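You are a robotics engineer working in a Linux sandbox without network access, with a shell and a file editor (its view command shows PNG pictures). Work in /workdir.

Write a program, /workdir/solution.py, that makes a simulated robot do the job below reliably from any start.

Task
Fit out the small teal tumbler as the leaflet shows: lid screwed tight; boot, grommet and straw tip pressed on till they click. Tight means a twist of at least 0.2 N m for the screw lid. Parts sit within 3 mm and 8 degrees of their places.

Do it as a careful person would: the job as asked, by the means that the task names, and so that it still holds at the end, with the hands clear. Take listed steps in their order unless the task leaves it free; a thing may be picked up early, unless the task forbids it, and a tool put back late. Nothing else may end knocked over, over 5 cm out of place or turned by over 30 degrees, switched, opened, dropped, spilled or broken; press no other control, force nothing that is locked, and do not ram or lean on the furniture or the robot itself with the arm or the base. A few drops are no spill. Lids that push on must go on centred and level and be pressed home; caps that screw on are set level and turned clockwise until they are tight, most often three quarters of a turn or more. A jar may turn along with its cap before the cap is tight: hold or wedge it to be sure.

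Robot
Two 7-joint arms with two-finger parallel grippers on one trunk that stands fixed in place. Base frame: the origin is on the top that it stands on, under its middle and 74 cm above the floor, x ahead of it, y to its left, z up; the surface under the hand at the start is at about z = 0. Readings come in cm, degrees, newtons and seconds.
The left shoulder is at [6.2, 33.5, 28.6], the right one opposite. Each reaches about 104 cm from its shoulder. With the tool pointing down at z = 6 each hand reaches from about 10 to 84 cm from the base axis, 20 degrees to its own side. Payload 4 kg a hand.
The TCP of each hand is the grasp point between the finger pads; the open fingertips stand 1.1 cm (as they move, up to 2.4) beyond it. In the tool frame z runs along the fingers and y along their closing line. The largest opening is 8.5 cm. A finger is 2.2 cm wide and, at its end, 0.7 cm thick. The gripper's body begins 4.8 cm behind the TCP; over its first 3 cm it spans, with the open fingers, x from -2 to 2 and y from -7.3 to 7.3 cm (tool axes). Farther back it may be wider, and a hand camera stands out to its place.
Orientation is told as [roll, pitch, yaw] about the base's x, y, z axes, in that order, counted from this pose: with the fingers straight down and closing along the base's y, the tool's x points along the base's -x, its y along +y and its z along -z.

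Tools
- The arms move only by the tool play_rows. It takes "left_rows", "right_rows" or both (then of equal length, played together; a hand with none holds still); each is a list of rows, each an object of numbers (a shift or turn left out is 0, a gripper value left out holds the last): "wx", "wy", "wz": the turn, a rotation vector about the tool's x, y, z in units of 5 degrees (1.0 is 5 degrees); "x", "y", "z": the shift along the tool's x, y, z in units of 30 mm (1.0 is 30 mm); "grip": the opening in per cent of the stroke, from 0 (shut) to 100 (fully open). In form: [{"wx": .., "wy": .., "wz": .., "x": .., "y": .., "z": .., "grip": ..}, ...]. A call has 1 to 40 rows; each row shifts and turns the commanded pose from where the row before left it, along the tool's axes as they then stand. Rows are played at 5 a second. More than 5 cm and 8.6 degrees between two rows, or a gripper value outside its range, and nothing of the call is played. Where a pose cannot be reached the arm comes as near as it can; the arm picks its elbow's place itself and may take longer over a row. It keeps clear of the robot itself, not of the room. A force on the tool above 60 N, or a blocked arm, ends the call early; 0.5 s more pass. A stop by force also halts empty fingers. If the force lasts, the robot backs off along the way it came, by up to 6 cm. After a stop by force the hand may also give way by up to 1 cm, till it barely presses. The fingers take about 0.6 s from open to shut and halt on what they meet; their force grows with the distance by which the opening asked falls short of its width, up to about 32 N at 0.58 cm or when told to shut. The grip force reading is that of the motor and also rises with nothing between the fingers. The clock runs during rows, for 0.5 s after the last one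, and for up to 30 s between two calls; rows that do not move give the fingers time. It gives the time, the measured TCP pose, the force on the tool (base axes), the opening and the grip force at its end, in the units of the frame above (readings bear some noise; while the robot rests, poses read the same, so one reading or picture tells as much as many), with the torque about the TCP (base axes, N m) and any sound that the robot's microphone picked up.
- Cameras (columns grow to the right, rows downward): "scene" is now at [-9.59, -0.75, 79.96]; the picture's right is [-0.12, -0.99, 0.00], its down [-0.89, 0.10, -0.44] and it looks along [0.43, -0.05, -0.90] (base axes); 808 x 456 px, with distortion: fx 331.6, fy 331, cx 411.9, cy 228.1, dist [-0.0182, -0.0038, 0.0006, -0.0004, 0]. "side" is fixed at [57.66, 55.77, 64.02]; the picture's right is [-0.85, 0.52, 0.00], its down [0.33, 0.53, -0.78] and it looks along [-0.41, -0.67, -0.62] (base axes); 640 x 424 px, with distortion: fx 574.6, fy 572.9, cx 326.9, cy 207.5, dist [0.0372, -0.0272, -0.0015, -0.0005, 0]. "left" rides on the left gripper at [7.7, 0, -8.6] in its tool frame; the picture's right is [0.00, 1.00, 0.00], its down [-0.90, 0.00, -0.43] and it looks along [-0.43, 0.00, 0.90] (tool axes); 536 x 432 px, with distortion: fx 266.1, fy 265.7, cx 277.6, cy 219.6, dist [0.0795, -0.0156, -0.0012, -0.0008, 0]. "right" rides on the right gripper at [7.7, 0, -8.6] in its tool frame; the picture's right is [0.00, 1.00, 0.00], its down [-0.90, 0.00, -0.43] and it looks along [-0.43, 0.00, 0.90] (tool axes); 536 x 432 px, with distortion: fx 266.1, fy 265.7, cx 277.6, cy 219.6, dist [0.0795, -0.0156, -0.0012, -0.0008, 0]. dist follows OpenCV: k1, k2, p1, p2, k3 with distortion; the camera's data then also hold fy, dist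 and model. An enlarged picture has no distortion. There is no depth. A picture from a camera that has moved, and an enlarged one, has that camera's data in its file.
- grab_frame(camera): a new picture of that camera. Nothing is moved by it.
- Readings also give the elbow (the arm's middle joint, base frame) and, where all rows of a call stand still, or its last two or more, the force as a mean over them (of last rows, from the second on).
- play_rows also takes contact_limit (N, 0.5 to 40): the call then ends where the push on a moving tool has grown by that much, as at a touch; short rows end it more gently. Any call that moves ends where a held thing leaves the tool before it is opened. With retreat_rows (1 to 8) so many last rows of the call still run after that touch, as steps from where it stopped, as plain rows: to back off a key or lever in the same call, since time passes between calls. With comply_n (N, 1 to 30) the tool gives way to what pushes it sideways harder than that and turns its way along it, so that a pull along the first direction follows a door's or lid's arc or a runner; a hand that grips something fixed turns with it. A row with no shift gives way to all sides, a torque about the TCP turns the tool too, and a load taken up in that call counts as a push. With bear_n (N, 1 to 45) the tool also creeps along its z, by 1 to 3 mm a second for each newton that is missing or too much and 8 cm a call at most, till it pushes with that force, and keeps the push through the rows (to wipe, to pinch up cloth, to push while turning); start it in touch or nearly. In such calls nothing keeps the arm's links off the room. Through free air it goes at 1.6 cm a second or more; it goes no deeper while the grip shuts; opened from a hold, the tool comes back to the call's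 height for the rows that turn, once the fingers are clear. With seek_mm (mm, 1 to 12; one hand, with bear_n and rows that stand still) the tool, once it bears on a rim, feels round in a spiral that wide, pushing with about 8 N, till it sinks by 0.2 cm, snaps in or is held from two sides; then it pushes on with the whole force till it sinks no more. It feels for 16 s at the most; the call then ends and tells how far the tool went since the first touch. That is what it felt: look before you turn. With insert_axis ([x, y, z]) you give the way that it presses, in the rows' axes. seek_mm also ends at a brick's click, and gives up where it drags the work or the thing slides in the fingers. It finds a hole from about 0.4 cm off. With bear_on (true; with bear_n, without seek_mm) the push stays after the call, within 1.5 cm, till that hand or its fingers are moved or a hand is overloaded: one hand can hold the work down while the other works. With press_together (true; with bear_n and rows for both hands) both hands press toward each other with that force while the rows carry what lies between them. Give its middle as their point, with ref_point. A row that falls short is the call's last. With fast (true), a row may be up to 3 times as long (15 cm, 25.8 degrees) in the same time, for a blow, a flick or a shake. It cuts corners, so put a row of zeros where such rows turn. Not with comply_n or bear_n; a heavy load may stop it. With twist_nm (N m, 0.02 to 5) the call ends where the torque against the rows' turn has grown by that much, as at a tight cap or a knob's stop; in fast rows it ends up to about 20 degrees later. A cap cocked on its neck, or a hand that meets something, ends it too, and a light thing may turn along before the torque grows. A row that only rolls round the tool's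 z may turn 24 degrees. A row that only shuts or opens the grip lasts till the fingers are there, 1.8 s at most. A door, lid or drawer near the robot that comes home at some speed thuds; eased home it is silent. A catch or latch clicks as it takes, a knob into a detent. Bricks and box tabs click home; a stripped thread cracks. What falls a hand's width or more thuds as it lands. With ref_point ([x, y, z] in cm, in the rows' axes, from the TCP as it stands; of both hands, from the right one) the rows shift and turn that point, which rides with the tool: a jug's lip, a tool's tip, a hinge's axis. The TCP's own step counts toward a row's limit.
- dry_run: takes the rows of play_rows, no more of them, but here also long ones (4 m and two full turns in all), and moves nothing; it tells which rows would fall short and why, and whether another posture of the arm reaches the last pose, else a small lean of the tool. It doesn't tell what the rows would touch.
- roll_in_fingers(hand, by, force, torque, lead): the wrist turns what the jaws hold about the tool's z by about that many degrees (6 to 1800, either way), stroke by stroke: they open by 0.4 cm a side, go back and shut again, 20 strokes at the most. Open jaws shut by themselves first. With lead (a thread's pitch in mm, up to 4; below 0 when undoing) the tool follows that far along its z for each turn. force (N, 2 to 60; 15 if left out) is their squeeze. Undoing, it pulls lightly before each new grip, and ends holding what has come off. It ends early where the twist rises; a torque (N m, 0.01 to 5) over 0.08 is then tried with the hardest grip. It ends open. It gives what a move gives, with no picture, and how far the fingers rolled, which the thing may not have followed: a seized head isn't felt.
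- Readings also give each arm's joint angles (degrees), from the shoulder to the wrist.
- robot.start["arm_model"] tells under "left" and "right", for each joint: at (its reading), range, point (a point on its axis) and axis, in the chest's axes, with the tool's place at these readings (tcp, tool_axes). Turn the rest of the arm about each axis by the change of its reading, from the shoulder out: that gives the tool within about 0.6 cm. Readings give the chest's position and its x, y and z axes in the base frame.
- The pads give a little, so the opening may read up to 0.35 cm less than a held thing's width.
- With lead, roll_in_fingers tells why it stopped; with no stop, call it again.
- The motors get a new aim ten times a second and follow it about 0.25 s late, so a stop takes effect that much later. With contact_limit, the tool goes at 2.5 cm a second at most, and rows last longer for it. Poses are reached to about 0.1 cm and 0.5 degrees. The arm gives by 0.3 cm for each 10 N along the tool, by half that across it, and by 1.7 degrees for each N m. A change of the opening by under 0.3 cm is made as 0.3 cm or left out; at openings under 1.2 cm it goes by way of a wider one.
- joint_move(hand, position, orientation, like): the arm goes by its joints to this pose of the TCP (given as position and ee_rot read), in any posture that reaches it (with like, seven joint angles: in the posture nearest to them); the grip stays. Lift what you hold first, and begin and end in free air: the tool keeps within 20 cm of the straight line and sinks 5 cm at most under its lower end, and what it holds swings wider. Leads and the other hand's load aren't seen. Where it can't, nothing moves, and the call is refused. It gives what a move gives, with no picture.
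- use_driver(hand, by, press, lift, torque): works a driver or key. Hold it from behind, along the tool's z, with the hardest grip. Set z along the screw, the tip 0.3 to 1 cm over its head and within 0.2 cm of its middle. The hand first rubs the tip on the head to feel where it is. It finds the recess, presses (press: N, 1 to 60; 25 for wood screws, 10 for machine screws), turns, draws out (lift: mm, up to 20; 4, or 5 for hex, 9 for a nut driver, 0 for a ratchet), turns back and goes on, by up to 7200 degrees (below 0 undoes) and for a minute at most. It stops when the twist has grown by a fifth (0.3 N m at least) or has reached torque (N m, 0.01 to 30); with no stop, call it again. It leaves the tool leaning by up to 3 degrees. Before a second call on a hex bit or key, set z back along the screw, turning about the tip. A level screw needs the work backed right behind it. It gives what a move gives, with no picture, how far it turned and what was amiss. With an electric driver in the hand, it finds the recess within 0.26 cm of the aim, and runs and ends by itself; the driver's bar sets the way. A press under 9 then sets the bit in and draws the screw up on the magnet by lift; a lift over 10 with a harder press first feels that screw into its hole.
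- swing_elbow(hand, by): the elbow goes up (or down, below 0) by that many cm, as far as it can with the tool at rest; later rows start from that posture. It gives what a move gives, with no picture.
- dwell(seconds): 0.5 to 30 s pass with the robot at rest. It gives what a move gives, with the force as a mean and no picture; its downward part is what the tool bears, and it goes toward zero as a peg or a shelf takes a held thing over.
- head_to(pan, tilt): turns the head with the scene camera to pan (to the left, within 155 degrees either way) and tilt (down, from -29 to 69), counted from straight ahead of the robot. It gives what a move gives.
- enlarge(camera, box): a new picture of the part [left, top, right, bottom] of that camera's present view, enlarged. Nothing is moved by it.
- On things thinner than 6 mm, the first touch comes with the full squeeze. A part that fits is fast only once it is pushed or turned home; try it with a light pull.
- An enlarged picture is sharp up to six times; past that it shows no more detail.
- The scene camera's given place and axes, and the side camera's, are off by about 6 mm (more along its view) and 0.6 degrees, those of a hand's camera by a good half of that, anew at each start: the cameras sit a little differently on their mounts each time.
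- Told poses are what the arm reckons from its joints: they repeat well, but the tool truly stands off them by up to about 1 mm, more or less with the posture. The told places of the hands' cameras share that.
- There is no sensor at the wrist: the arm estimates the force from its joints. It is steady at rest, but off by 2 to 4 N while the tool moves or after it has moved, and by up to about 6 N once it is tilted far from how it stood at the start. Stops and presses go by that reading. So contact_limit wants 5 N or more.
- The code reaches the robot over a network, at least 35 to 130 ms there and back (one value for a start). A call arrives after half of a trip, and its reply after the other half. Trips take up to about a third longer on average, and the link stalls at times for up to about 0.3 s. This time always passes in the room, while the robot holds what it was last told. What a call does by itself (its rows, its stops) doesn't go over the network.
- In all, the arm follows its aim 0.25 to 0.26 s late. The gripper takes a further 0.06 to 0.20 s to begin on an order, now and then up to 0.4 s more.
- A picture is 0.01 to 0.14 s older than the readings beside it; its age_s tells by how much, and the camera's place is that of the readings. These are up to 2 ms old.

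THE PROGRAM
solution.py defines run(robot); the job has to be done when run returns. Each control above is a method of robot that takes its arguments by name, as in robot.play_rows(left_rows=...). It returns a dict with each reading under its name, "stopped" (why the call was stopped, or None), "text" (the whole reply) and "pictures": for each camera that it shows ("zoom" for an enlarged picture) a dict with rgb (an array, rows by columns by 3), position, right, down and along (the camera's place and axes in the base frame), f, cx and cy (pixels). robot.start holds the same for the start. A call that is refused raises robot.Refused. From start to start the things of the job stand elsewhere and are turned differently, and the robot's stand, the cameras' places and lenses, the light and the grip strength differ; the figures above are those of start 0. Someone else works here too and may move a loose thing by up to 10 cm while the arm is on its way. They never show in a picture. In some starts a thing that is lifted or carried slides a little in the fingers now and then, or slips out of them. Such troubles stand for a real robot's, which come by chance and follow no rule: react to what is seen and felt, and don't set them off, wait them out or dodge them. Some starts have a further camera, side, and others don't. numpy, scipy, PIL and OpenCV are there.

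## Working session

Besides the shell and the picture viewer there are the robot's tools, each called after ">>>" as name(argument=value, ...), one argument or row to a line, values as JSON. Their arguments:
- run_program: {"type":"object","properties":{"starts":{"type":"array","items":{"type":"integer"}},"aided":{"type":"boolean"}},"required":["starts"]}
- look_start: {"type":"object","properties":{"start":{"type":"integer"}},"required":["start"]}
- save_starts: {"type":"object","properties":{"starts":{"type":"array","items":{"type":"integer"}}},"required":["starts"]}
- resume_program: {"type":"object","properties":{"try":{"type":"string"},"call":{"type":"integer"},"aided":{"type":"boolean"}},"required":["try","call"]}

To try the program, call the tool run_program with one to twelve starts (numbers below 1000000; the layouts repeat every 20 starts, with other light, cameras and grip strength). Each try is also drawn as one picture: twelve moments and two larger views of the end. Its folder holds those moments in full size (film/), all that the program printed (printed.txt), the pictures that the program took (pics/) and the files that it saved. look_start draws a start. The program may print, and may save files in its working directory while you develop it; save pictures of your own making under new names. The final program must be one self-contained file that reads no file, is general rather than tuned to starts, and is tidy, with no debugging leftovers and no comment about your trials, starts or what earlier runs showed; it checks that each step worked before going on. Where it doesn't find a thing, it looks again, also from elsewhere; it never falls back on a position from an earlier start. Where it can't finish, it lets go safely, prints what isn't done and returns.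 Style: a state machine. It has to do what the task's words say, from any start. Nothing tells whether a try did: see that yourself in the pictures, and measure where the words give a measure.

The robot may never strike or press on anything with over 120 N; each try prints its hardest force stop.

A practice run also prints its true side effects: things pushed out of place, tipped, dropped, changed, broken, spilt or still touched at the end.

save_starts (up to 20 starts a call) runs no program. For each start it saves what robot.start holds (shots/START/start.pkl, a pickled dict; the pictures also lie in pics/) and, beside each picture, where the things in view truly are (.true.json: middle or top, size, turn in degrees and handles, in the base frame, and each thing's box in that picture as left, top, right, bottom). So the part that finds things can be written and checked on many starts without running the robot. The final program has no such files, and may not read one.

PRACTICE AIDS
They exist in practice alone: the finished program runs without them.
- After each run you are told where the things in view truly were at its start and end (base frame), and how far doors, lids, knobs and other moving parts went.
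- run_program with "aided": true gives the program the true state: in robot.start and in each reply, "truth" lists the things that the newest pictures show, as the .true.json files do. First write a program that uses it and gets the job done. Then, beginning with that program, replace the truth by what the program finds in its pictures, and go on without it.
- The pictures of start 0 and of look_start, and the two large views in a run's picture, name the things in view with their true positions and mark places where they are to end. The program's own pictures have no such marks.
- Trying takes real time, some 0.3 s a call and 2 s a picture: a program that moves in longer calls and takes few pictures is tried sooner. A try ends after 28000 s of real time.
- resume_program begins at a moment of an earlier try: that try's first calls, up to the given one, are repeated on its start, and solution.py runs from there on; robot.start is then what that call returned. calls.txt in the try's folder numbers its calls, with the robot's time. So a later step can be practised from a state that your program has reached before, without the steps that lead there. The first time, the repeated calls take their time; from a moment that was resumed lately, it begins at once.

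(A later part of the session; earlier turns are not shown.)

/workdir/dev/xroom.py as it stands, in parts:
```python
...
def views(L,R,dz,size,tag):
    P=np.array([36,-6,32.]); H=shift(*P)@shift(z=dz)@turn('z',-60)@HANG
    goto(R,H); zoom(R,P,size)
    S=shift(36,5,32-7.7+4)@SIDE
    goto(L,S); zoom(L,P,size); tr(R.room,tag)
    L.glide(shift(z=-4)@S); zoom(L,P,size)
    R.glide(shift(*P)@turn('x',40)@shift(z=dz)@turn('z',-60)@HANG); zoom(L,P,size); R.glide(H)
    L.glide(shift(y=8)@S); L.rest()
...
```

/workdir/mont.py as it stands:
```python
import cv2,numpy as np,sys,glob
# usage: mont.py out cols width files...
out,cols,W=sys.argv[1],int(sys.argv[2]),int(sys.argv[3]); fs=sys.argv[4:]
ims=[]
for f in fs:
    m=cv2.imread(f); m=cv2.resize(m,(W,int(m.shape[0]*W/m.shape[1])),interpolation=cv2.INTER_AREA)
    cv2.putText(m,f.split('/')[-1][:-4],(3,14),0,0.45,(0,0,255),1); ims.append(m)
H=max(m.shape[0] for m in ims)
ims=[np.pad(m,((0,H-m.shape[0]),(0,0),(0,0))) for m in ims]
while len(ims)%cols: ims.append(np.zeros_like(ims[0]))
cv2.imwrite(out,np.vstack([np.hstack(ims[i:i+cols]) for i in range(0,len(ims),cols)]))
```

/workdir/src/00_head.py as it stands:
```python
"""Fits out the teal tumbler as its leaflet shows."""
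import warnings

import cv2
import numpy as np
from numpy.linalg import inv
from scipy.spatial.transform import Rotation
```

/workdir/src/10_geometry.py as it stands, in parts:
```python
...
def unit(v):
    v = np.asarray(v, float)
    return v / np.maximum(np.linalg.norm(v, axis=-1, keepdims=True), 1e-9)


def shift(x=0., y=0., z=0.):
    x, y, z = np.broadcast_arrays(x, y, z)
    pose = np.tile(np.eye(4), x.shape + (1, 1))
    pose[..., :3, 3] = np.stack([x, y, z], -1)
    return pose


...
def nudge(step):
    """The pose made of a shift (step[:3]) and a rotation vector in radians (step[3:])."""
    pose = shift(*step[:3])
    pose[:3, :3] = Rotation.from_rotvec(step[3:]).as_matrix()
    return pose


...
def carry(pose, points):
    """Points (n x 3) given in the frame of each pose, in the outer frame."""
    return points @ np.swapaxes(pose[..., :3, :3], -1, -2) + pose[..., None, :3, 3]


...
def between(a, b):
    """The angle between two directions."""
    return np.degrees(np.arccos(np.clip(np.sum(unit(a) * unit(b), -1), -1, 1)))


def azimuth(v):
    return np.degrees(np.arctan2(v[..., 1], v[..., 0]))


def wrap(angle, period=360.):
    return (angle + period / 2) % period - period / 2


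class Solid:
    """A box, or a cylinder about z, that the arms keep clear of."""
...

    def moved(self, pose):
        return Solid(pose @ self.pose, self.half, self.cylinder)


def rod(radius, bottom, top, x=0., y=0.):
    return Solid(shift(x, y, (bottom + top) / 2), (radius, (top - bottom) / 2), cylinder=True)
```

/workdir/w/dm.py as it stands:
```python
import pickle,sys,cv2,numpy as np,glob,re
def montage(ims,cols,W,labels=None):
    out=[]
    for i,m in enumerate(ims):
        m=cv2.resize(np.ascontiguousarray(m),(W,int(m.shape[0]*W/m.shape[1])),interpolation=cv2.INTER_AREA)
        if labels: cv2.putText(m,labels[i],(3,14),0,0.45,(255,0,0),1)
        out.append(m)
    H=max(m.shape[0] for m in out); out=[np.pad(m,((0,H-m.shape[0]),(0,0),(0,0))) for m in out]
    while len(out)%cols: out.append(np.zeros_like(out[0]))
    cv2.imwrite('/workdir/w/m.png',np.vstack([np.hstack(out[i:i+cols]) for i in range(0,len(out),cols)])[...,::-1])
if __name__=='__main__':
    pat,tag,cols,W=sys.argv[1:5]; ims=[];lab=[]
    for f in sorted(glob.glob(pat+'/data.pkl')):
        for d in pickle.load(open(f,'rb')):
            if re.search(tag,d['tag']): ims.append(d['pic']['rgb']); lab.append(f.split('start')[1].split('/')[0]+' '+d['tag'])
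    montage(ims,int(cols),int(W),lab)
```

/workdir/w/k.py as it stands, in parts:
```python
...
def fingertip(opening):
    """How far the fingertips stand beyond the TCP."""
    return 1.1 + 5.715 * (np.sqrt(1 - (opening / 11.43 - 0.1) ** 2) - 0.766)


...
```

View /workdir/w/m.png

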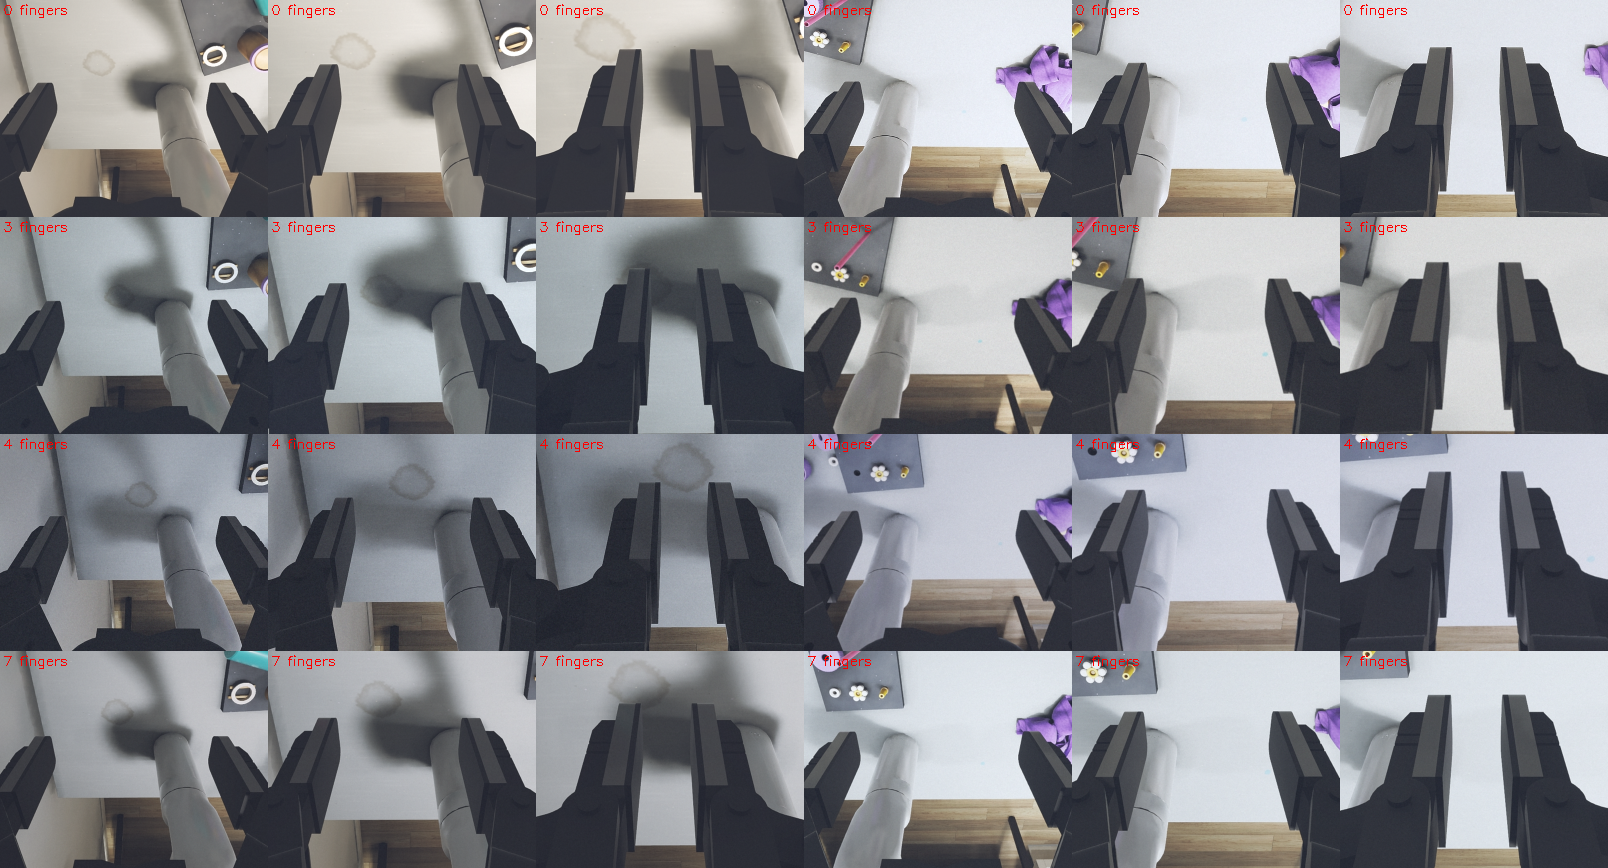

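```bash
cd /workdir; cat > src/30_shapes.py <<'E'
# --------------------------------------------------------------------------- shapes as a camera sees them
# A body gives its outline from an eye as rows of: point (3), tangent (3), outward normal (3),
# weight. It also tells which points it hides from that eye.

class Lathe:
    """A body of revolution about z, from the corners (r, z) of its section, anticlockwise."""

    def __init__(self, corners, colour=None, pose=np.eye(4)):
        self.corners, self.colour, self.pose = np.array(corners, float), colour, pose
        self.sides = np.roll(self.corners, -1, 0) - self.corners
        self.normals = unit(self.sides[:, ::-1] * [1, -1])

    def moved(self, pose):
        return Lathe(self.corners, self.colour, pose @ self.pose)

    def _ring(self, r, z, normal, angles, tangent=None):
        c, s = np.cos(angles), np.sin(angles)
        points = np.stack([r * c, r * s, z + 0 * c], -1)
        normals = np.stack([normal[0] * c, normal[0] * s, normal[1] + 0 * c], -1)
        tangents = np.stack([-s, c, 0 * c], -1) if tangent is None else np.stack(
            [tangent[0] * c, tangent[0] * s, tangent[1] + 0 * c], -1)
        turned = self.pose[:3, :3].T
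        return carry(self.pose, points), tangents @ turned, normals @ turned

    def outline(self, eye, spacing):
        local = (eye - self.pose[:3, 3]) @ self.pose[:3, :3]
        rows = [np.zeros((0, 10))]
        for k, (r, z) in enumerate(self.corners):
            before, after = self.normals[k - 1], self.normals[k]
            bend = between(before, after)
            if r > 0 and bend > 25:
                count = int(np.clip(2 * np.pi * r / spacing, 12, 90))
                angles = (np.arange(count) + 0.37 * k) * 2 * np.pi / count
                facing = [np.sum((eye - p) * n, -1) > 0
                          for p, _, n in (self._ring(r, z, side, angles) for side in (before, after))]
                weight = np.where(facing[0] != facing[1], 1., min(0.6, bend / 130))
                ring = np.column_stack([*self._ring(r, z, unit(before + after), angles), weight])
                rows.append(ring[facing[0] | facing[1]])
            if after[0] > 0.3:
                cosine = (r - after[1] / after[0] * (local[2] - z)) / max(np.hypot(*local[:2]), 1e-6)
                count = int(np.linalg.norm(self.sides[k]) / spacing + 0.5)
                if abs(cosine) < 1 and count:
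                    along = self.corners[k] + np.outer((np.arange(count) + 0.5) / count, self.sides[k])
                    for sign in (-1, 1):
                        angles = np.full(count, np.arctan2(local[1], local[0]) + sign * np.arccos(cosine))
                        rows.append(np.column_stack([*self._ring(*along.T, after, angles, unit(self.sides[k])),
                                                     np.ones(count)]))
        return np.concatenate(rows)

    def skin(self, spacing):
        """Points spread evenly over the surface, a hair above it."""
        points = [np.zeros((0, 3))]
        for corner, side, normal in zip(self.corners, self.sides, self.normals):
            count = int(np.linalg.norm(side) / spacing + 0.8)
            for r, z in corner + np.outer((np.arange(count) + 0.5) / max(count, 1), side):
                angles = np.linspace(0, 2 * np.pi, int(2 * np.pi * r / spacing), endpoint=False)
                on, _, out = self._ring(r, z, normal, angles)
                points.append(on + 0.02 * out)
        return np.concatenate(points)

    def hides(self, points, eye):
        start = ((points - self.pose[:3, 3]) @ self.pose[:3, :3])[:, None]
        way = ((eye - points) @ self.pose[:3, :3])[:, None]
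        rise = np.where(np.abs(self.sides[:, 1]) < 1e-3, 1e-3, self.sides[:, 1])
        height = (start[..., 2] - self.corners[:, 1]) / rise
        climb = way[..., 2] / rise
        radius, growth = self.corners[:, 0] + height * self.sides[:, 0], climb * self.sides[:, 0]
        a = np.sum(way[..., :2] ** 2, -1) - growth ** 2
        b = np.sum(way[..., :2] * start[..., :2], -1) - radius * growth
        square = b * b - a * (np.sum(start[..., :2] ** 2, -1) - radius ** 2)
        hidden = np.zeros(len(points), bool)
        for sign in (-1, 1):
            t = (sign * np.sqrt(np.abs(square)) - b) / np.where(a == 0, 1e-9, a)
            share = height + t * climb
            hidden |= np.any((square > 0) & (t > 0) & (t < 1) & (share >= 0) & (share <= 1), 1)
        return hidden


class Wires:
    """Lines on a body that hides nothing; each is a list of corners."""

    def __init__(self, lines, pose=np.eye(4)):
        self.lines, self.pose, self.colour = lines, pose, None

    def moved(self, pose):
        return Wires(self.lines, pose @ self.pose)

    def outline(self, eye, spacing):
        rows = []
        for line in self.lines:
            corners = carry(self.pose, np.array(line, float))
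            for a, b in zip(corners, corners[1:]):
                count = int(np.linalg.norm(b - a) / spacing) + 1
                rows += [np.r_[a + (b - a) * (k + 0.5) / count, unit(b - a), 0, 0, 0, 1] for k in range(count)]
        return np.array(rows)

    def hides(self, points, eye):
        return np.zeros(len(points), bool)


def in_sight(points, eye, bodies):
    seen = np.ones(len(points), bool)
    for body in bodies:
        seen[seen] = ~body.hides(points[seen], eye)
    return seen


E
python - <<'E'
s=open('/workdir/src/10_geometry.py').read()
s=s.replace('''    def moved(self, pose):
        return Solid(pose @ self.pose, self.half, self.cylinder)
''','''    def moved(self, pose):
        return Solid(pose @ self.pose, self.half, self.cylinder)

    def hides(self, points, eye):
        """Which points this box hides from the eye."""
        start = (points - self.pose[:3, 3]) @ self.pose[:3, :3]
        way = (eye - points) @ self.pose[:3, :3] + 1e-9
        near, far = np.sort([(-self.half - start) / way, (self.half - start) / way], 0)
        return np.maximum(near.max(-1), 0) < np.minimum(far.min(-1), 1)
''')
open('/workdir/src/10_geometry.py','w').write(s)
E
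cat > src/40_vision.py <<'E'
# --------------------------------------------------------------------------- seeing

BINS = 12       # of the edges' directions


class View:
    """An enlarged picture with its camera's pose, its edges and its colours."""

    def __init__(self, picture, camera=None, screens=()):
        self.rgb = np.asarray(picture['rgb'], np.float32)
        self.camera = told_camera(picture) if camera is None else camera
        self.eye = self.camera[:3, 3]
        self.focal, self.middle = picture['f'], np.array([picture['cx'], picture['cy']])
        self.size = np.array(self.rgb.shape[1::-1])
        self.screens = list(screens)        # bodies that may stand in the way
        self._find_edges()

    def _find_edges(self):
        smooth = cv2.GaussianBlur(np.log(self.rgb + 40), (0, 0), 1.2)
        gx, gy = (cv2.Sobel(smooth, -1, dx, 1 - dx) / 8 for dx in (1, 0))
        xx, yy, xy = (cv2.GaussianBlur((a * b).mean(2), (0, 0), 0.7)
                      for a, b in ((gx, gx), (gy, gy), (gx, gy)))
        strength = np.sqrt((xx + yy + np.hypot(xx - yy, 2 * xy)) / 2)
        angle = np.arctan2(2 * xy, xx - yy) / 2
        v, u = np.indices(angle.shape, np.float32)
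        before, after = (cv2.remap(strength, u + k * np.cos(angle), v + k * np.sin(angle),
                                   cv2.INTER_LINEAR, borderMode=cv2.BORDER_REPLICATE) for k in (-1, 1))
        crest = (strength >= before) & (strength > after)
        crest &= strength > max(3.2 * np.median(strength), 0.005)
        _, label, stats, _ = cv2.connectedComponentsWithStats(crest.astype(np.uint8))
        crest &= stats[label, cv2.CC_STAT_AREA] >= 10
        crest[:2, :2] = True
        offset = ((before - after) / np.minimum(before - 2 * strength + after, -1e-9) / 2)[crest].clip(-1, 1)
        across = np.column_stack([np.cos(angle[crest]), np.sin(angle[crest])])
        self.edge_pixels = np.column_stack([u[crest], v[crest]]) + offset[:, None] * across
        self.edge_tree = cKDTree(self._keys(self.edge_pixels, across))
        sector = angle / np.pi * BINS
        self.edge_distance = np.stack([
            cv2.distanceTransform((~crest | (np.abs(wrap(sector - k, BINS)) > 1.1)).astype(np.uint8), cv2.DIST_L2, 3)
            for k in range(BINS)])

    @staticmethod
    def _keys(pixels, across):
        double = 2 * np.arctan2(across[:, 1], across[:, 0])
        return np.column_stack([pixels, 4 * np.cos(double), 4 * np.sin(double)])

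    def project(self, points):
        local = (points - self.eye) @ self.camera[:3, :3]
        return self.middle + self.focal * local[..., :2] / np.maximum(local[..., 2:], 1e-3)

    def rays(self, pixels):
        slopes = (np.asarray(pixels, float) - self.middle) / self.focal
        return np.concatenate([slopes, np.ones_like(slopes[..., :1])], -1) @ self.camera[:3, :3].T

    def at_height(self, pixels, z):
        rays = self.rays(pixels)
        return self.eye + rays * (z - self.eye[2]) / rays[..., 2:]

    def scale(self, point):
        """Pixels for each cm at that point."""
        return self.focal / max((point - self.eye) @ self.camera[:3, 2], 1.)

    def inside(self, pixels):
        return np.all((pixels > 3) & (pixels < self.size - 4), -1)

    def outline(self, bodies, centre, spacing=7.):
        """The bodies' visible edges: points, pixels, the pixels' normals, and weights."""
        rows = np.concatenate([b.outline(self.eye, spacing / self.scale(centre)) for b in bodies])
        rows = rows[self.inside(self.project(rows[:, :3]))]
        rows = rows[in_sight(rows[:, :3] + 0.02 * rows[:, 6:9], self.eye, bodies + self.screens)]
        pixels = self.project(rows[:, :3])
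        along = unit(self.project(rows[:, :3] + 0.01 * rows[:, 3:6]) - pixels)
        return rows[:, :3], pixels, along[:, ::-1] * [1, -1], rows[:, 9]

    def flow(self, points, axes):
        """How the points' pixels move with a small shift and turn about the given axes."""
        lever = points - axes[:3, 3]
        moves = [np.broadcast_to(a, points.shape) for a in axes[:3, :3].T]
        moves += [np.cross(a, lever) for a in axes[:3, :3].T]
        here = self.project(points)
        return np.stack([(self.project(points + 1e-3 * m) - here) / 1e-3 for m in moves], -1)

    def lookup(self, image, pixels, *layer):
        u, v = np.moveaxis(np.clip(pixels + 0.5, 0, self.size - 1).astype(int), -1, 0)
        return image[(*layer, v, u)]


def told_camera(picture):
    camera = shift(*picture['position'])
    camera[:3, :3] = np.column_stack([picture[axis] for axis in ('right', 'down', 'along')])
    return camera


class Fit:
    """Fits the pose of bodies to the edges in some views.

    The pose may leave its first guess by shifts along, and turns about, the given axes;
    slack holds the likely size of each (three in cm, three in degrees)."""

    def __init__(self, bodies, guess, views, axes, slack):
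        self.bodies, self.guess, self.views, self.axes = bodies, guess, views, axes
        self.slack = np.maximum(np.r_[slack[:3], np.radians(slack[3:])], 1e-5)
        self.step = np.zeros(6)
        self.score = 0.

    @property
    def pose(self):
        return self.axes @ nudge(self.step) @ inv(self.axes) @ self.guess

    def _outlines(self, spacing):
        pose, axes = self.pose, self.axes @ shift(*self.step[:3])
        bodies = [body.moved(pose) for body in self.bodies]
        for view in self.views:
            points, pixels, across, weight = view.outline(bodies, axes[:3, 3], spacing)
            if len(points):
                yield view, pixels, across, weight, view.flow(points, axes)

    def search(self, tries=3000):
        """Looks for the best pose anywhere within the slack, from coarse to fine."""
        chance = np.random.default_rng(0)
        outlines = list(self._outlines(7.))
        if not outlines:
            return self
        reach = np.sqrt(np.mean(np.concatenate([np.sum(o[4] ** 2, 1) for o in outlines]), 0))
        blur = np.clip(np.max(reach * self.slack) / 9, 2.5, 9.)
        steps = chance.uniform(-2, 2, (tries, 6)) * self.slack - self.step
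        steps[0] = 0
        while True:
            score = 0
            for view, pixels, across, weight, flow in outlines:
                some = chance.permutation(len(pixels))[:160]
                sector = np.round(azimuth(across[some]) / 180 * BINS).astype(int) % BINS
                moved = pixels[some] + np.einsum('nij,mj->mni', flow[some], steps)
                distance = view.lookup(view.edge_distance, moved, sector)
                score = score + np.average(np.exp(-0.5 * (distance / blur) ** 2), 1, weight[some]) / len(outlines)
            score -= 0.004 * np.sum(((self.step + steps) / self.slack) ** 2, 1)
            best = steps[np.argsort(-score)[:40]]
            if blur < 1.3:
                self.step = self.step + best[0]
                return self
            spread = np.minimum(blur / np.maximum(reach, 1e-6), self.slack / 2)
            steps = np.concatenate([best, (best[:, None] + chance.normal(size=(40, 20, 6)) * spread).reshape(-1, 6)])
            blur *= 0.7

    def polish(self):
        """Draws the outline onto the nearest edges, and scores how much of it lies on one."""
        for tolerance in (3., 2., 1.2):
            outlines = list(self._outlines(5.))
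            if not outlines:
                return self
            change = np.zeros(6)
            for _ in range(4):
                normal, pull = np.diag(self.slack ** -2), -(self.step + change) / self.slack ** 2
                found = total = 0.
                for view, pixels, across, weight, flow in outlines:
                    here = pixels + flow @ change
                    distance, index = view.edge_tree.query(view._keys(here, across))
                    miss = np.sum((view.edge_pixels[index] - here) * across, 1)
                    trust = weight * np.exp(-0.5 * (distance / (1.5 * tolerance)) ** 2 - 0.5 * (miss / tolerance) ** 2)
                    slope = np.einsum('ni,nij->nj', across, flow)
                    normal += slope.T @ (slope * trust[:, None]) / 4
                    pull += slope.T @ (miss * trust) / 4
                    found += np.sum(weight * ((distance < 3) & (np.abs(miss) < 1.8)))
                    total += np.sum(weight)
                change += np.linalg.solve(normal, pull)
            self.step = self.step + change
        self.score = found / (total + 5)
        return self


E
sed -i 's/^from scipy.spatial.transform import Rotation/from scipy.spatial import cKDTree\nfrom scipy.spatial.transform import Rotation/' src/00_head.py
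cat > w/vt.py <<'E'
import sys,glob,pickle,json,time,re
sys.path.insert(0,'/workdir/w')
from dm import montage
for f in sorted(glob.glob('/workdir/src/[0-4]*.py')): exec(open(f).read())
np.set_printoptions(precision=3,suppress=True,linewidth=200)
def load(pat):
    out=[]
    for f in sorted(glob.glob('/workdir/runs/'+pat+'/data.pkl')):
        for d in pickle.load(open(f,'rb')): d['run']=f.split('/')[-2]; out.append(d)
    return out
def loadpic(path):
    j=json.load(open(path+'.json')); j['rgb']=cv2.imread(path+'.png')[...,::-1].copy(); return j
def draw(view,bodies,centre,edges=False,up=1,gain=1):
    im=np.clip(view.rgb*gain,0,255).astype(np.uint8); im=cv2.resize(im,None,fx=up,fy=up,interpolation=cv2.INTER_CUBIC)
    px=lambda p: np.clip(np.round((p+.5)*up-.5).astype(int),0,np.array(im.shape[1::-1])-1)
    if edges:
        e=px(view.edge_pixels); im[e[:,1],e[:,0]]=(0,255,255)
    if bodies:
        _,p,_,w=view.outline(bodies,centre,5)
        for q,ww in zip(px(p),w): cv2.circle(im,tuple(int(x) for x in q),1,(255,0,0) if ww>.9 else (255,160,0),-1)
    return im
E
cat > w/t1.py <<'E'
from vt import *
D=[d for d in load('016*') if d['tag']=='fingers']
ims=[]
for d in (D[4],D[5],D[13],D[14]):
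    t=time.time(); v=View(d['pic']); print(time.time()-t,(inv(d['tool'])@v.camera)[:3].ravel(),d['opening'])
    ims.append(draw(v,None,None,True,up=2,gain=1.6))
montage(ims,2,800)
E
cd w; python t1.py
```

```text
0.09503889083862305 [ 0.001 -0.902 -0.431  7.66   1.    -0.     0.003 -0.037 -0.003 -0.431  0.902 -8.677] 5.04
0.08978652954101562 [ 0.001 -0.902 -0.431  7.66   1.    -0.     0.002 -0.027 -0.002 -0.431  0.902 -8.677] 1.51
0.08477544784545898 [ 0.    -0.902 -0.432  7.66   1.     0.002 -0.002  0.093  0.002 -0.432  0.902 -8.567] 5.04
0.0704042911529541 [ 0.    -0.902 -0.432  7.66   1.     0.002 -0.002  0.083  0.002 -0.432  0.902 -8.577] 1.52
```

View /workdir/w/m.png

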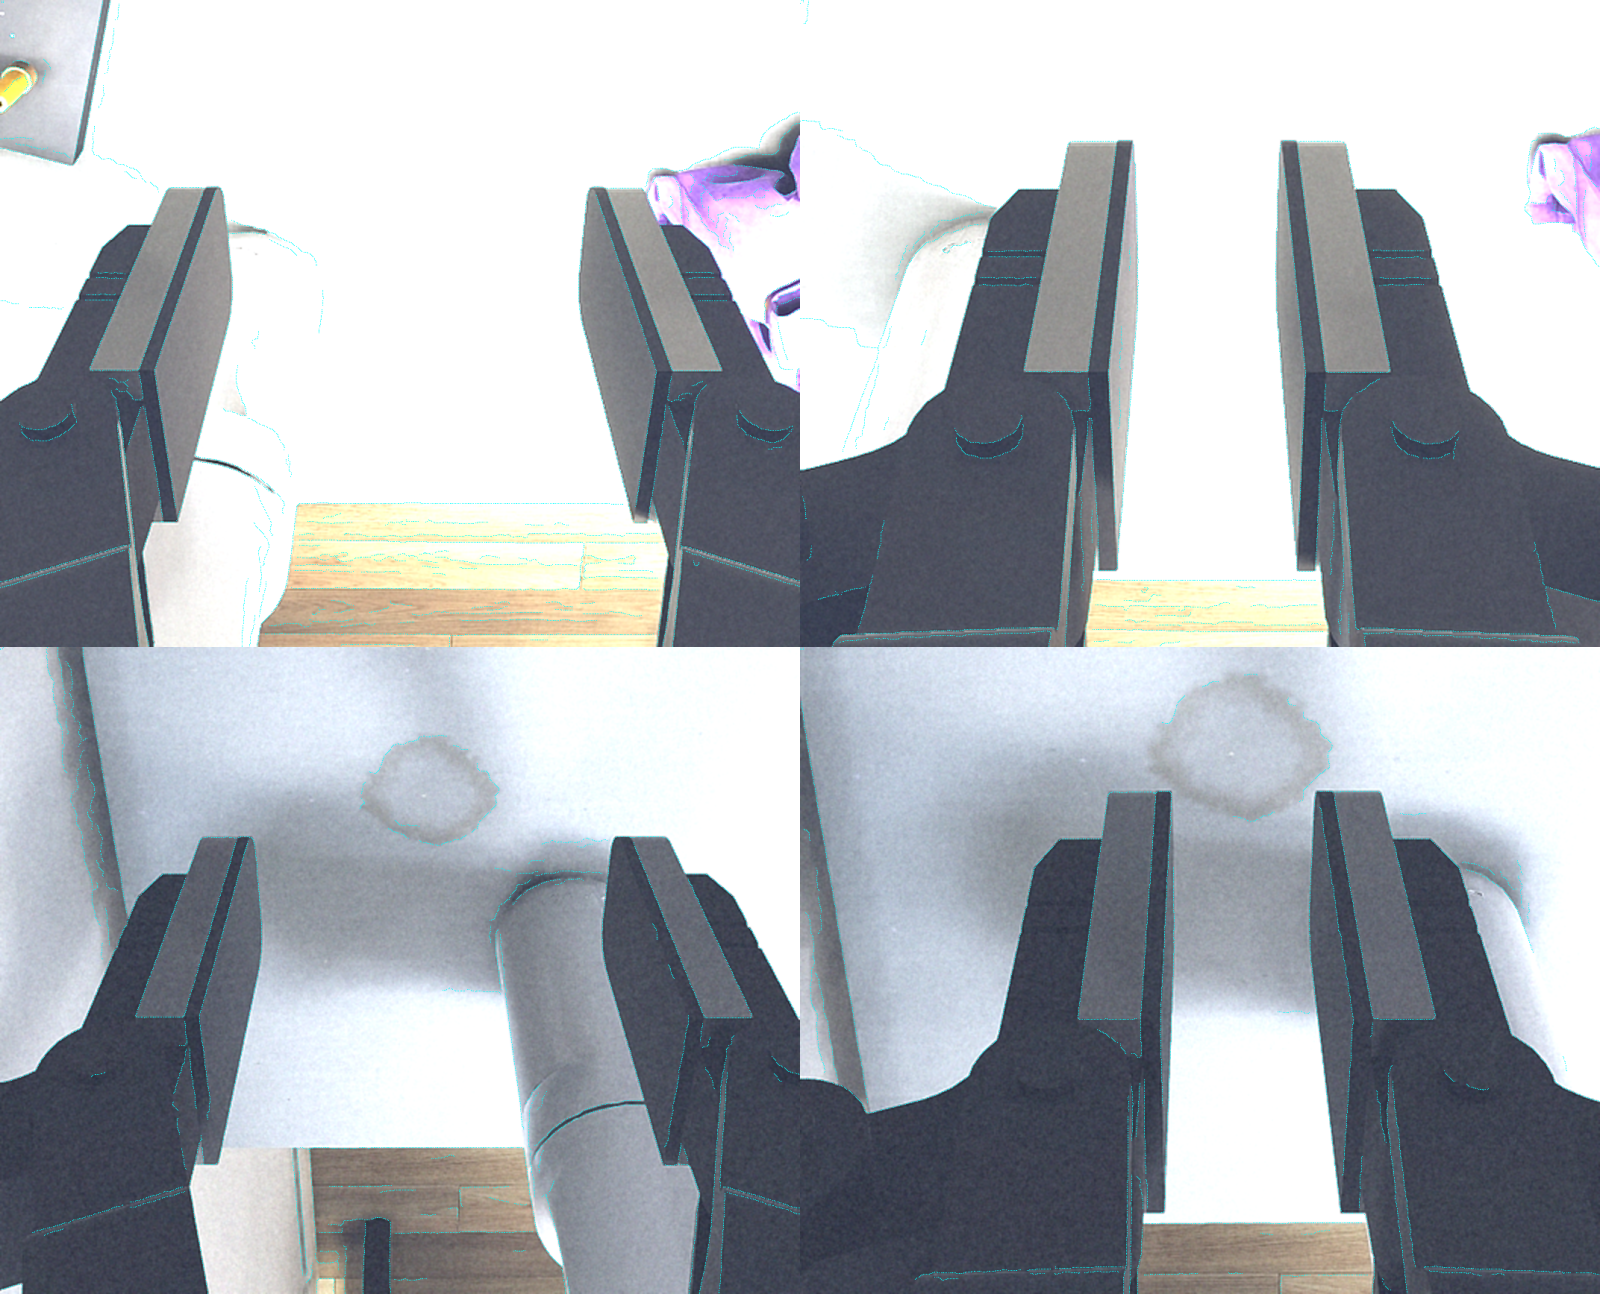

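```bash
cd /workdir/w; cat >> vt.py <<'E'
def bundle(make,theta,tslack,fits,rounds=(4,3,2,1.5,1.2,1.2,1,1),show=True):
    """make(theta,fit,view)->bodies ; fits: list of Fit"""
    theta=np.array(theta,float); t0=theta.copy(); n=len(theta); tslack=np.array(tslack,float)+1e-6
    for tol in rounds:
        N=n+6*len(fits); H=np.zeros((N,N)); g=np.zeros(N); H[range(n),range(n)]=tslack**-2; g[:n]=-(theta-t0)/tslack**2; res=[]
        for i,f in enumerate(fits):
            ix=n+6*i+np.arange(6); H[ix,ix]+=f.slack**-2; g[ix]-=f.step/f.slack**2; axes=f.axes@shift(*f.step[:3]); pose=f.pose; fo=to=0
            for v in f.views:
                out=lambda th: v.outline([b.moved(pose) for b in make(th,f,v)],axes[:3,3],5)
                P,px,ac,w=out(theta)
                if not len(P): continue
                J=np.zeros((len(P),n+6)); J[:,n:]=np.einsum('ni,nij->nj',ac,v.flow(P,axes))
                for j in range(n):
                    if tslack[j]<1e-5: continue
                    for e in (1e-5,-1e-5,1e-7):
                        th=theta.copy(); th[j]+=e; p2=out(th)[1]
                        if len(p2)==len(px): J[:,j]=np.sum((p2-px)*ac,1)/e; break
                J[np.abs(J[:,:n]).max(1)>2e3]=0
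                dist,k=v.edge_tree.query(v._keys(px,ac)); miss=np.sum((v.edge_pixels[k]-px)*ac,1)
                tr=w*np.exp(-.5*(dist/(1.5*tol))**2-.5*(miss/tol)**2); ii=np.r_[np.arange(n),ix]
                H[np.ix_(ii,ii)]+=J.T@(J*tr[:,None])/4; g[ii]+=J.T@(miss*tr)/4
                ok=(dist<3)&(np.abs(miss)<1.8); res+=list(miss[ok]); fo+=np.sum(w*ok); to+=w.sum()
            f.score=fo/max(to,1)
        d=np.linalg.solve(H,g); theta+=d[:n]
        for i,f in enumerate(fits): f.step=f.step+d[n+6*i:n+6*i+6]
    if show: print('theta',theta,'\n   sd',np.sqrt(np.diag(np.linalg.inv(H))[:n]),'rms',np.std(res).round(2),'scores',np.array([f.score for f in fits]).round(2))
    return theta
E
cat > t2.py <<'E'
from vt import *
def pads(th,w):
    a,rub,thick,ln,rc,dh,e5,e1=th; h=w/2+dh; e=fingertip(w)+(e5 if 4<w<6 else e1 if w<2 else 0); L=[]
    arc=np.radians([0,25,50,70,90]); front=[(a-rc+rc*np.cos(t),e-rc+rc*np.sin(t)) for t in arc]
    for s in (-1,1):
        inner=[(a,e-ln)]+front+[(-x,z) for x,z in front[::-1]]+[(-a,e-ln)]
        L.append([(x,s*h,z) for x,z in inner])
        L+= [[(a,s*(h+y),e-ln),(a,s*(h+y),e-rc)] for y in (rub,thick)]
        L.append([(a,s*(h+rub),e-ln),(a,s*(h+thick),e-ln)])
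        t=np.arctan2(7.7-a+rc,8.6+e-rc)
        L.append([(a-rc+rc*np.cos(t),s*(h+y),e-rc+rc*np.sin(t)) for y in (0,thick)])
        L.append([(-a,s*(h+y),e-ln) for y in (0,rub)])
    return [Wires(L)]
class F2(Fit):
    def _outlines(self,spacing):
        pose,axes=self.pose,self.axes@shift(*self.step[:3])
        for v in self.views:
            P,px,ac,w=v.outline([b.moved(pose) for b in pads(TH,v.w)],axes[:3,3],spacing); yield v,px,ac,w,v.flow(P,axes)
TH=[1.1,.15,.72,3.75,.4,0,0,0]
if __name__=='__main__':
    D=[d for d in load('016*') if d['tag']=='fingers']; fits=[]
    for i in range(0,len(D),3):
        vs=[]
        for d in D[i:i+3]:
            v=View(d['pic'],inv(d['tool'])@told_camera(d['pic'])); v.w=d['opening']; vs.append(v)
        f=F2(None,np.eye(4),vs,shift(7.7,0,-8.6),[.25,.25,.25,.4,.4,.4]); t=time.time(); f.search().polish(); fits.append(f); print(round(time.time()-t,2),round(f.score,2),f.step[:3],np.degrees(f.step[3:]))
    for k in range(2): TH=bundle(lambda th,f,v:pads(th,v.w),TH,[.1,.1,.1,.1,.2,.1,.1,.1],fits)
    for f in fits: print(f.step[:3],np.degrees(f.step[3:]),(inv(f.pose)@f.views[0].camera)[:3,3])
    montage([draw(v,[b.moved(f.pose) for b in pads(TH,v.w)],np.zeros(3),up=2,gain=1.6) for f in (fits[1],fits[4]) for v in f.views],3,536)
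E
python t2.py
```

```text
0.87 0.63 [-0.119 -0.304  0.311] [-0.492 -1.145 -0.372]
0.85 0.76 [ 0.011 -0.034  0.075] [-0.42  -0.946 -0.15 ]
0.88 0.72 [-0.333  0.095  0.691] [ 0.348 -1.052 -0.368]
0.89 0.73 [ 0.256 -0.005 -0.141] [-0.092 -0.69   0.152]
0.85 0.73 [-0.171  0.482  0.335] [-0.056 -0.849 -0.241]
0.89 0.75 [ 0.372  0.11  -0.075] [ 0.23  -0.719 -0.248]
0.86 0.74 [-0.111 -0.143 -0.068] [-0.141 -0.603 -0.016]
0.85 0.74 [ 0.429  0.014 -0.44 ] [-0.065 -0.823 -0.201]
theta [1.091 0.158 0.662 3.75  0.474 0.011 0.011 0.007] 
   sd [0.001 0.    0.    0.003 0.004 0.    0.002 0.002] rms 0.41 scores [0.95 0.98 0.93 0.93 0.93 0.95 0.95 0.95]
theta [1.091 0.158 0.662 3.75  0.474 0.011 0.011 0.007] 
   sd [0.001 0.    0.    0.003 0.004 0.    0.002 0.002] rms 0.41 scores [0.95 0.98 0.93 0.93 0.93 0.95 0.95 0.95]
[-0.208 -0.271  0.291] [-0.467 -0.652 -0.212] [ 7.805  0.221 -8.825]
[-0.081 -0.019  0.061] [-0.414 -0.464 -0.073] [ 7.75  -0.02  -8.718]
[-0.413  0.094  0.707] [ 0.329 -0.742 -0.365] [ 8.125 -0.128 -9.259]
[ 0.17  -0.003 -0.125] [-0.093 -0.318  0.17 ] [ 7.58   0.008 -8.541]
[-0.277  0.482  0.325] [-0.062 -0.321 -0.238] [ 7.937 -0.388 -8.904]
[ 0.253  0.112 -0.079] [ 0.231 -0.144 -0.236] [ 7.392 -0.057 -8.573]
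[-0.207 -0.146 -0.079] [-0.139 -0.123 -0.032] [ 7.827  0.142 -8.421]
[ 0.303  0.021 -0.452] [-0.027 -0.212 -0.2  ] [ 7.328 -0.042 -8.22 ]
```

View /workdir/w/m.png

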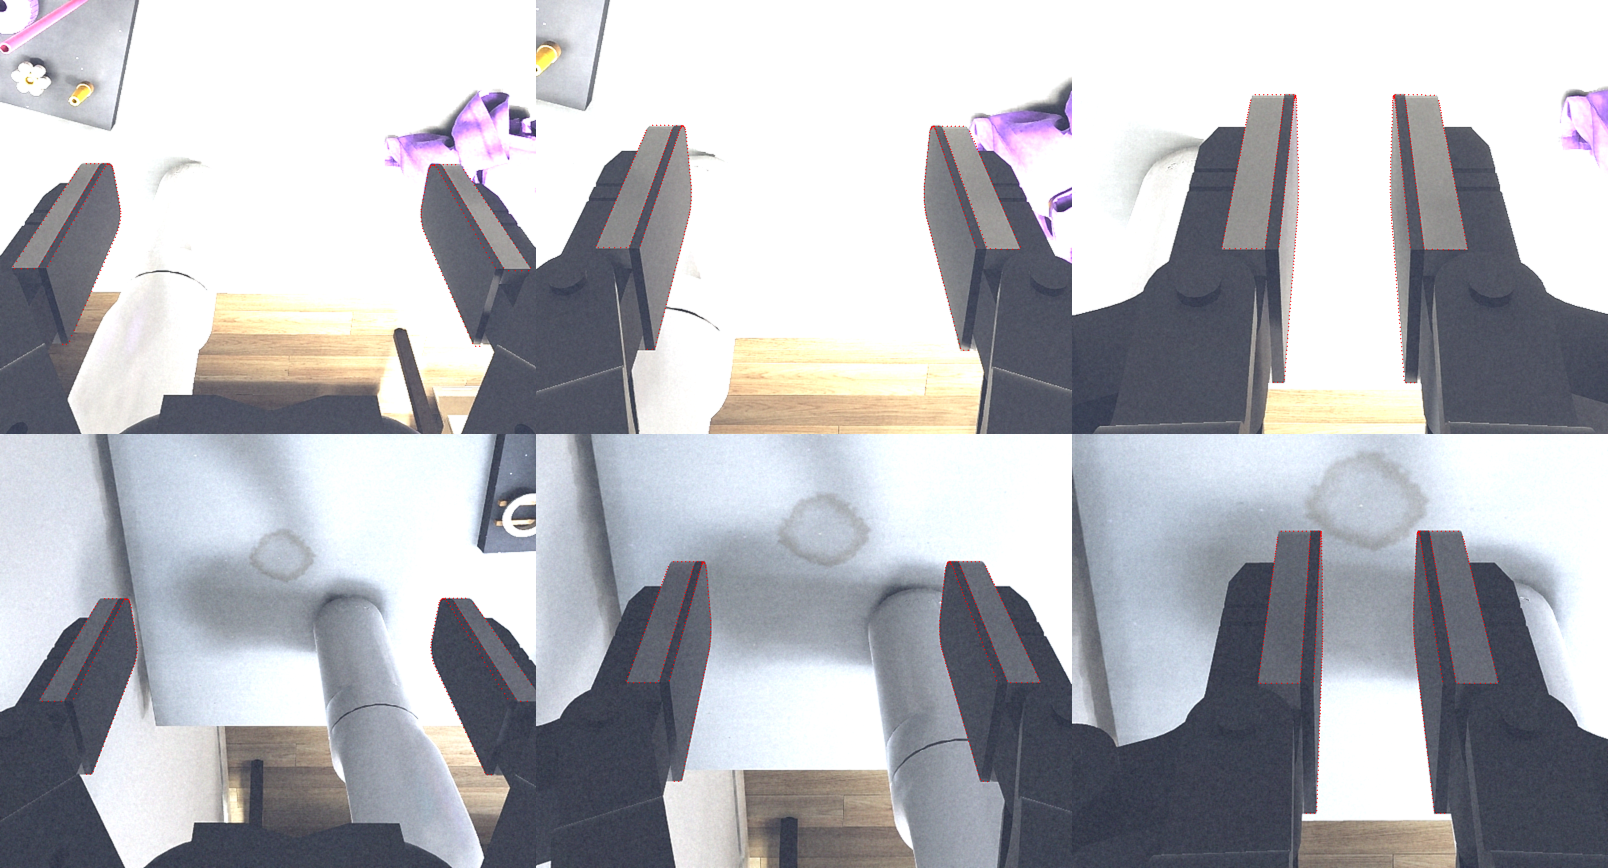

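```bash
cd /workdir; ls runs/009_start0/pics/*.png runs/005_start0/pics/*.png runs/008_start0/pics/*.png| xargs -n1 basename | tr '\n' ' '; python mont.py w/m.png 4 400 runs/008_start0/pics/{083,092,100,102,104,124,129}_zoom.png runs/009_start0/pics/1[3-8]*_zoom.png
```

```text
000_left.png 000_right.png 000_scene.png 000_side.png 005_left.png 008_left.png 011_scene.png 015_right.png 016_zoom.png 017_side.png 018_scene.png 021_right.png 025_left.png 027_right.png 029_right.png 031_side.png 033_side.png 044_side.png 047_right.png 049_right.png 064_zoom.png 066_zoom.png 067_zoom.png 070_zoom.png 083_zoom.png 092_zoom.png 100_zoom.png 102_zoom.png 104_zoom.png 117_zoom.png 119_zoom.png 124_zoom.png 129_zoom.png 133_zoom.png 135_zoom.png 141_zoom.png 148_zoom.png 150_zoom.png 152_zoom.png 164_zoom.png 166_zoom.png 170_zoom.png 177_zoom.png 184_zoom.png 186_zoom.png 188_zoom.png 199_zoom.png 201_zoom.png 130_zoom.png 134_zoom.png 136_zoom.png 142_zoom.png 144_zoom.png 148_zoom.png 155_zoom.png 162_zoom.png 164_zoom.png 167_zoom.png 178_zoom.png 180_zoom.png 
```

View /workdir/w/m.png

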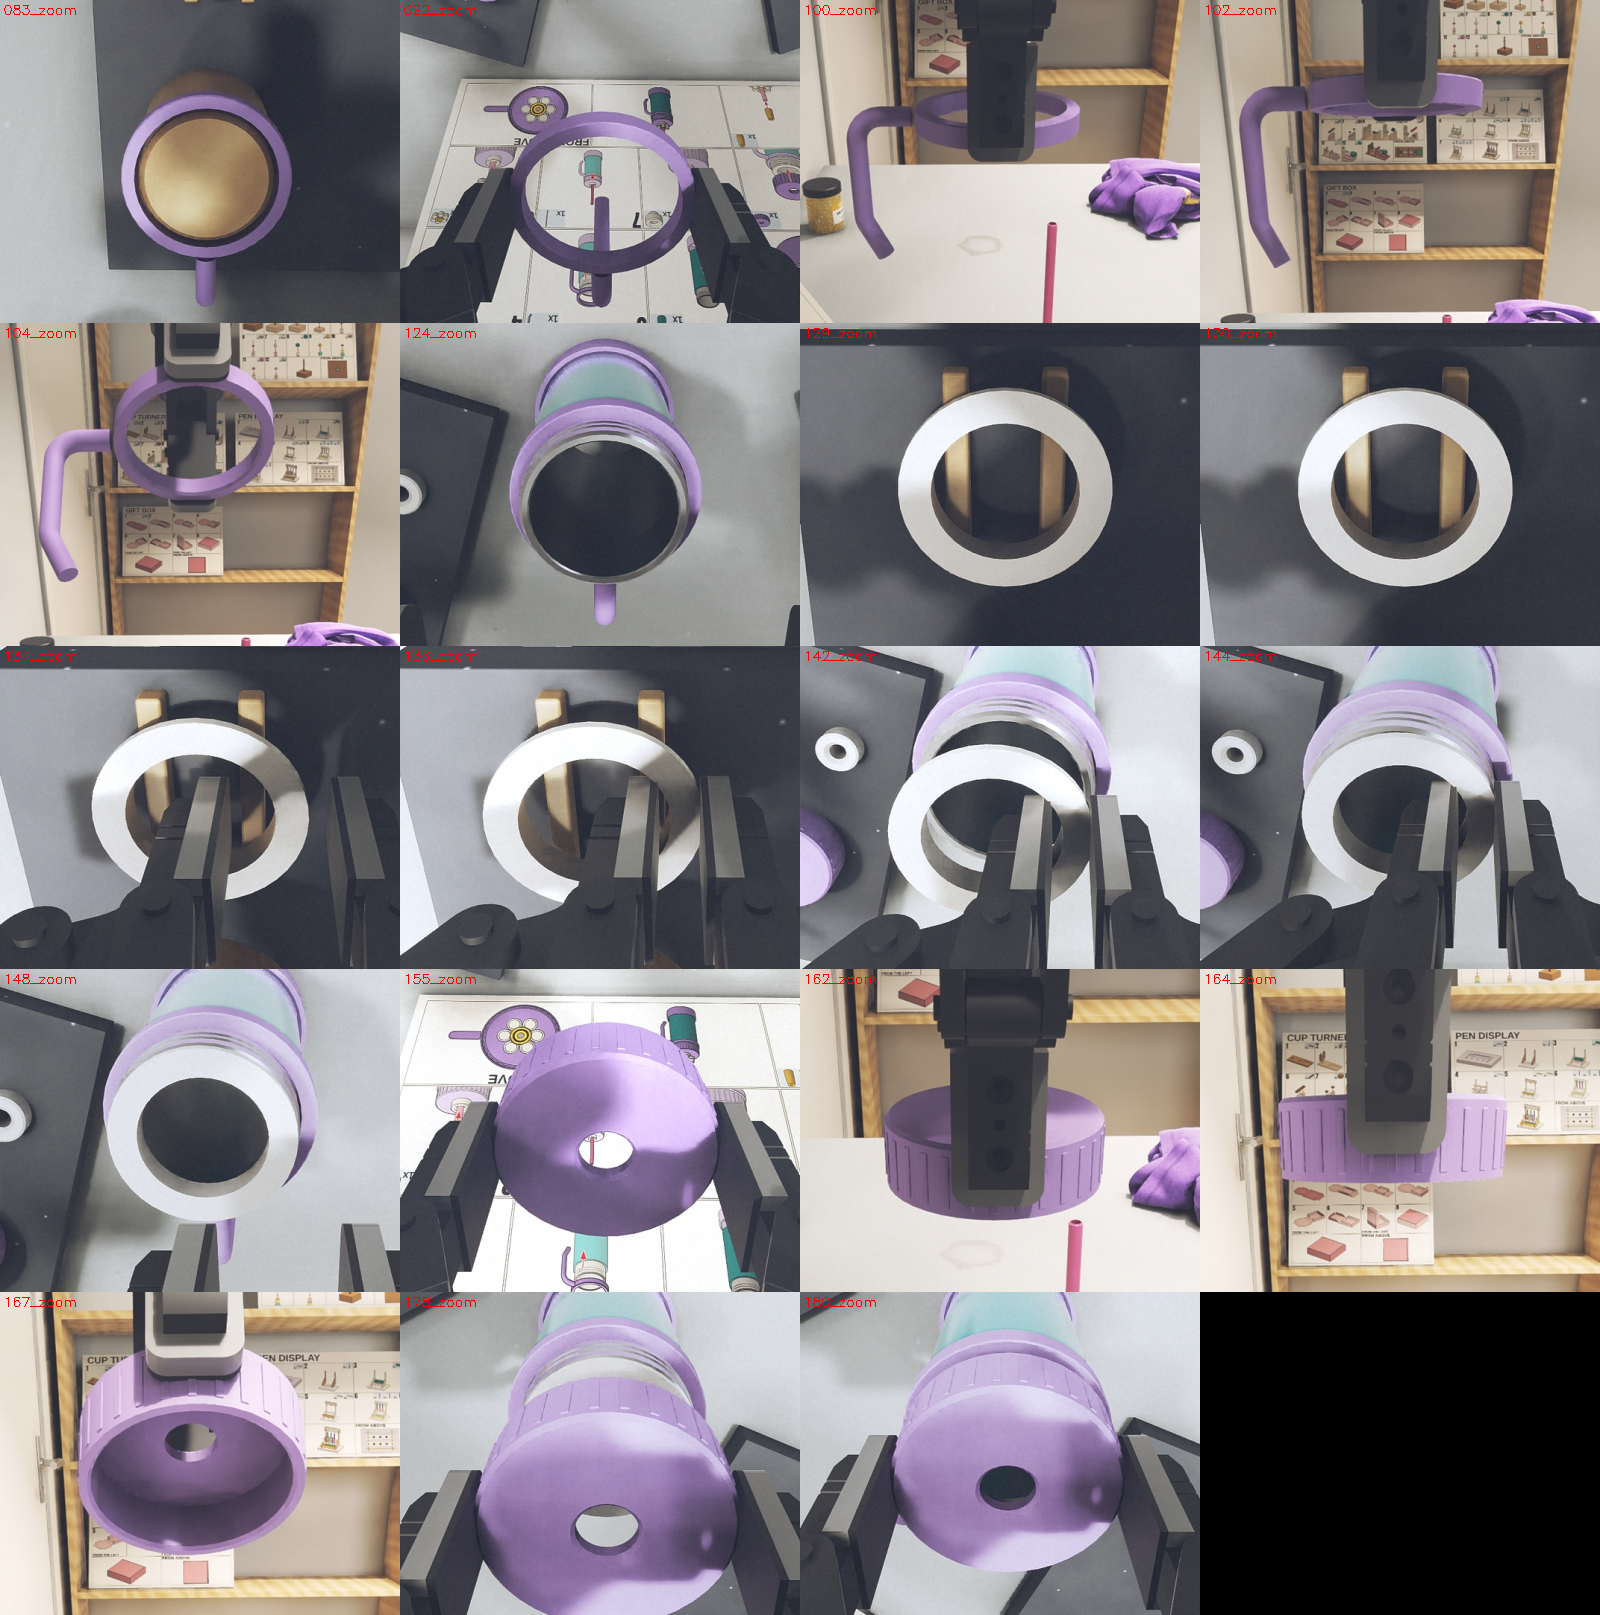

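```bash
cd /workdir; python w/dm.py 'runs/016*' 'close' 9 178; cp w/m.png w/m1.png; python mont.py w/m.png 4 400 runs/008_start0/pics/{083,092,100,102,104,124,129}_zoom.png runs/009_start0/pics/1[3-8]*_zoom.png
```

```text
(no output)
```

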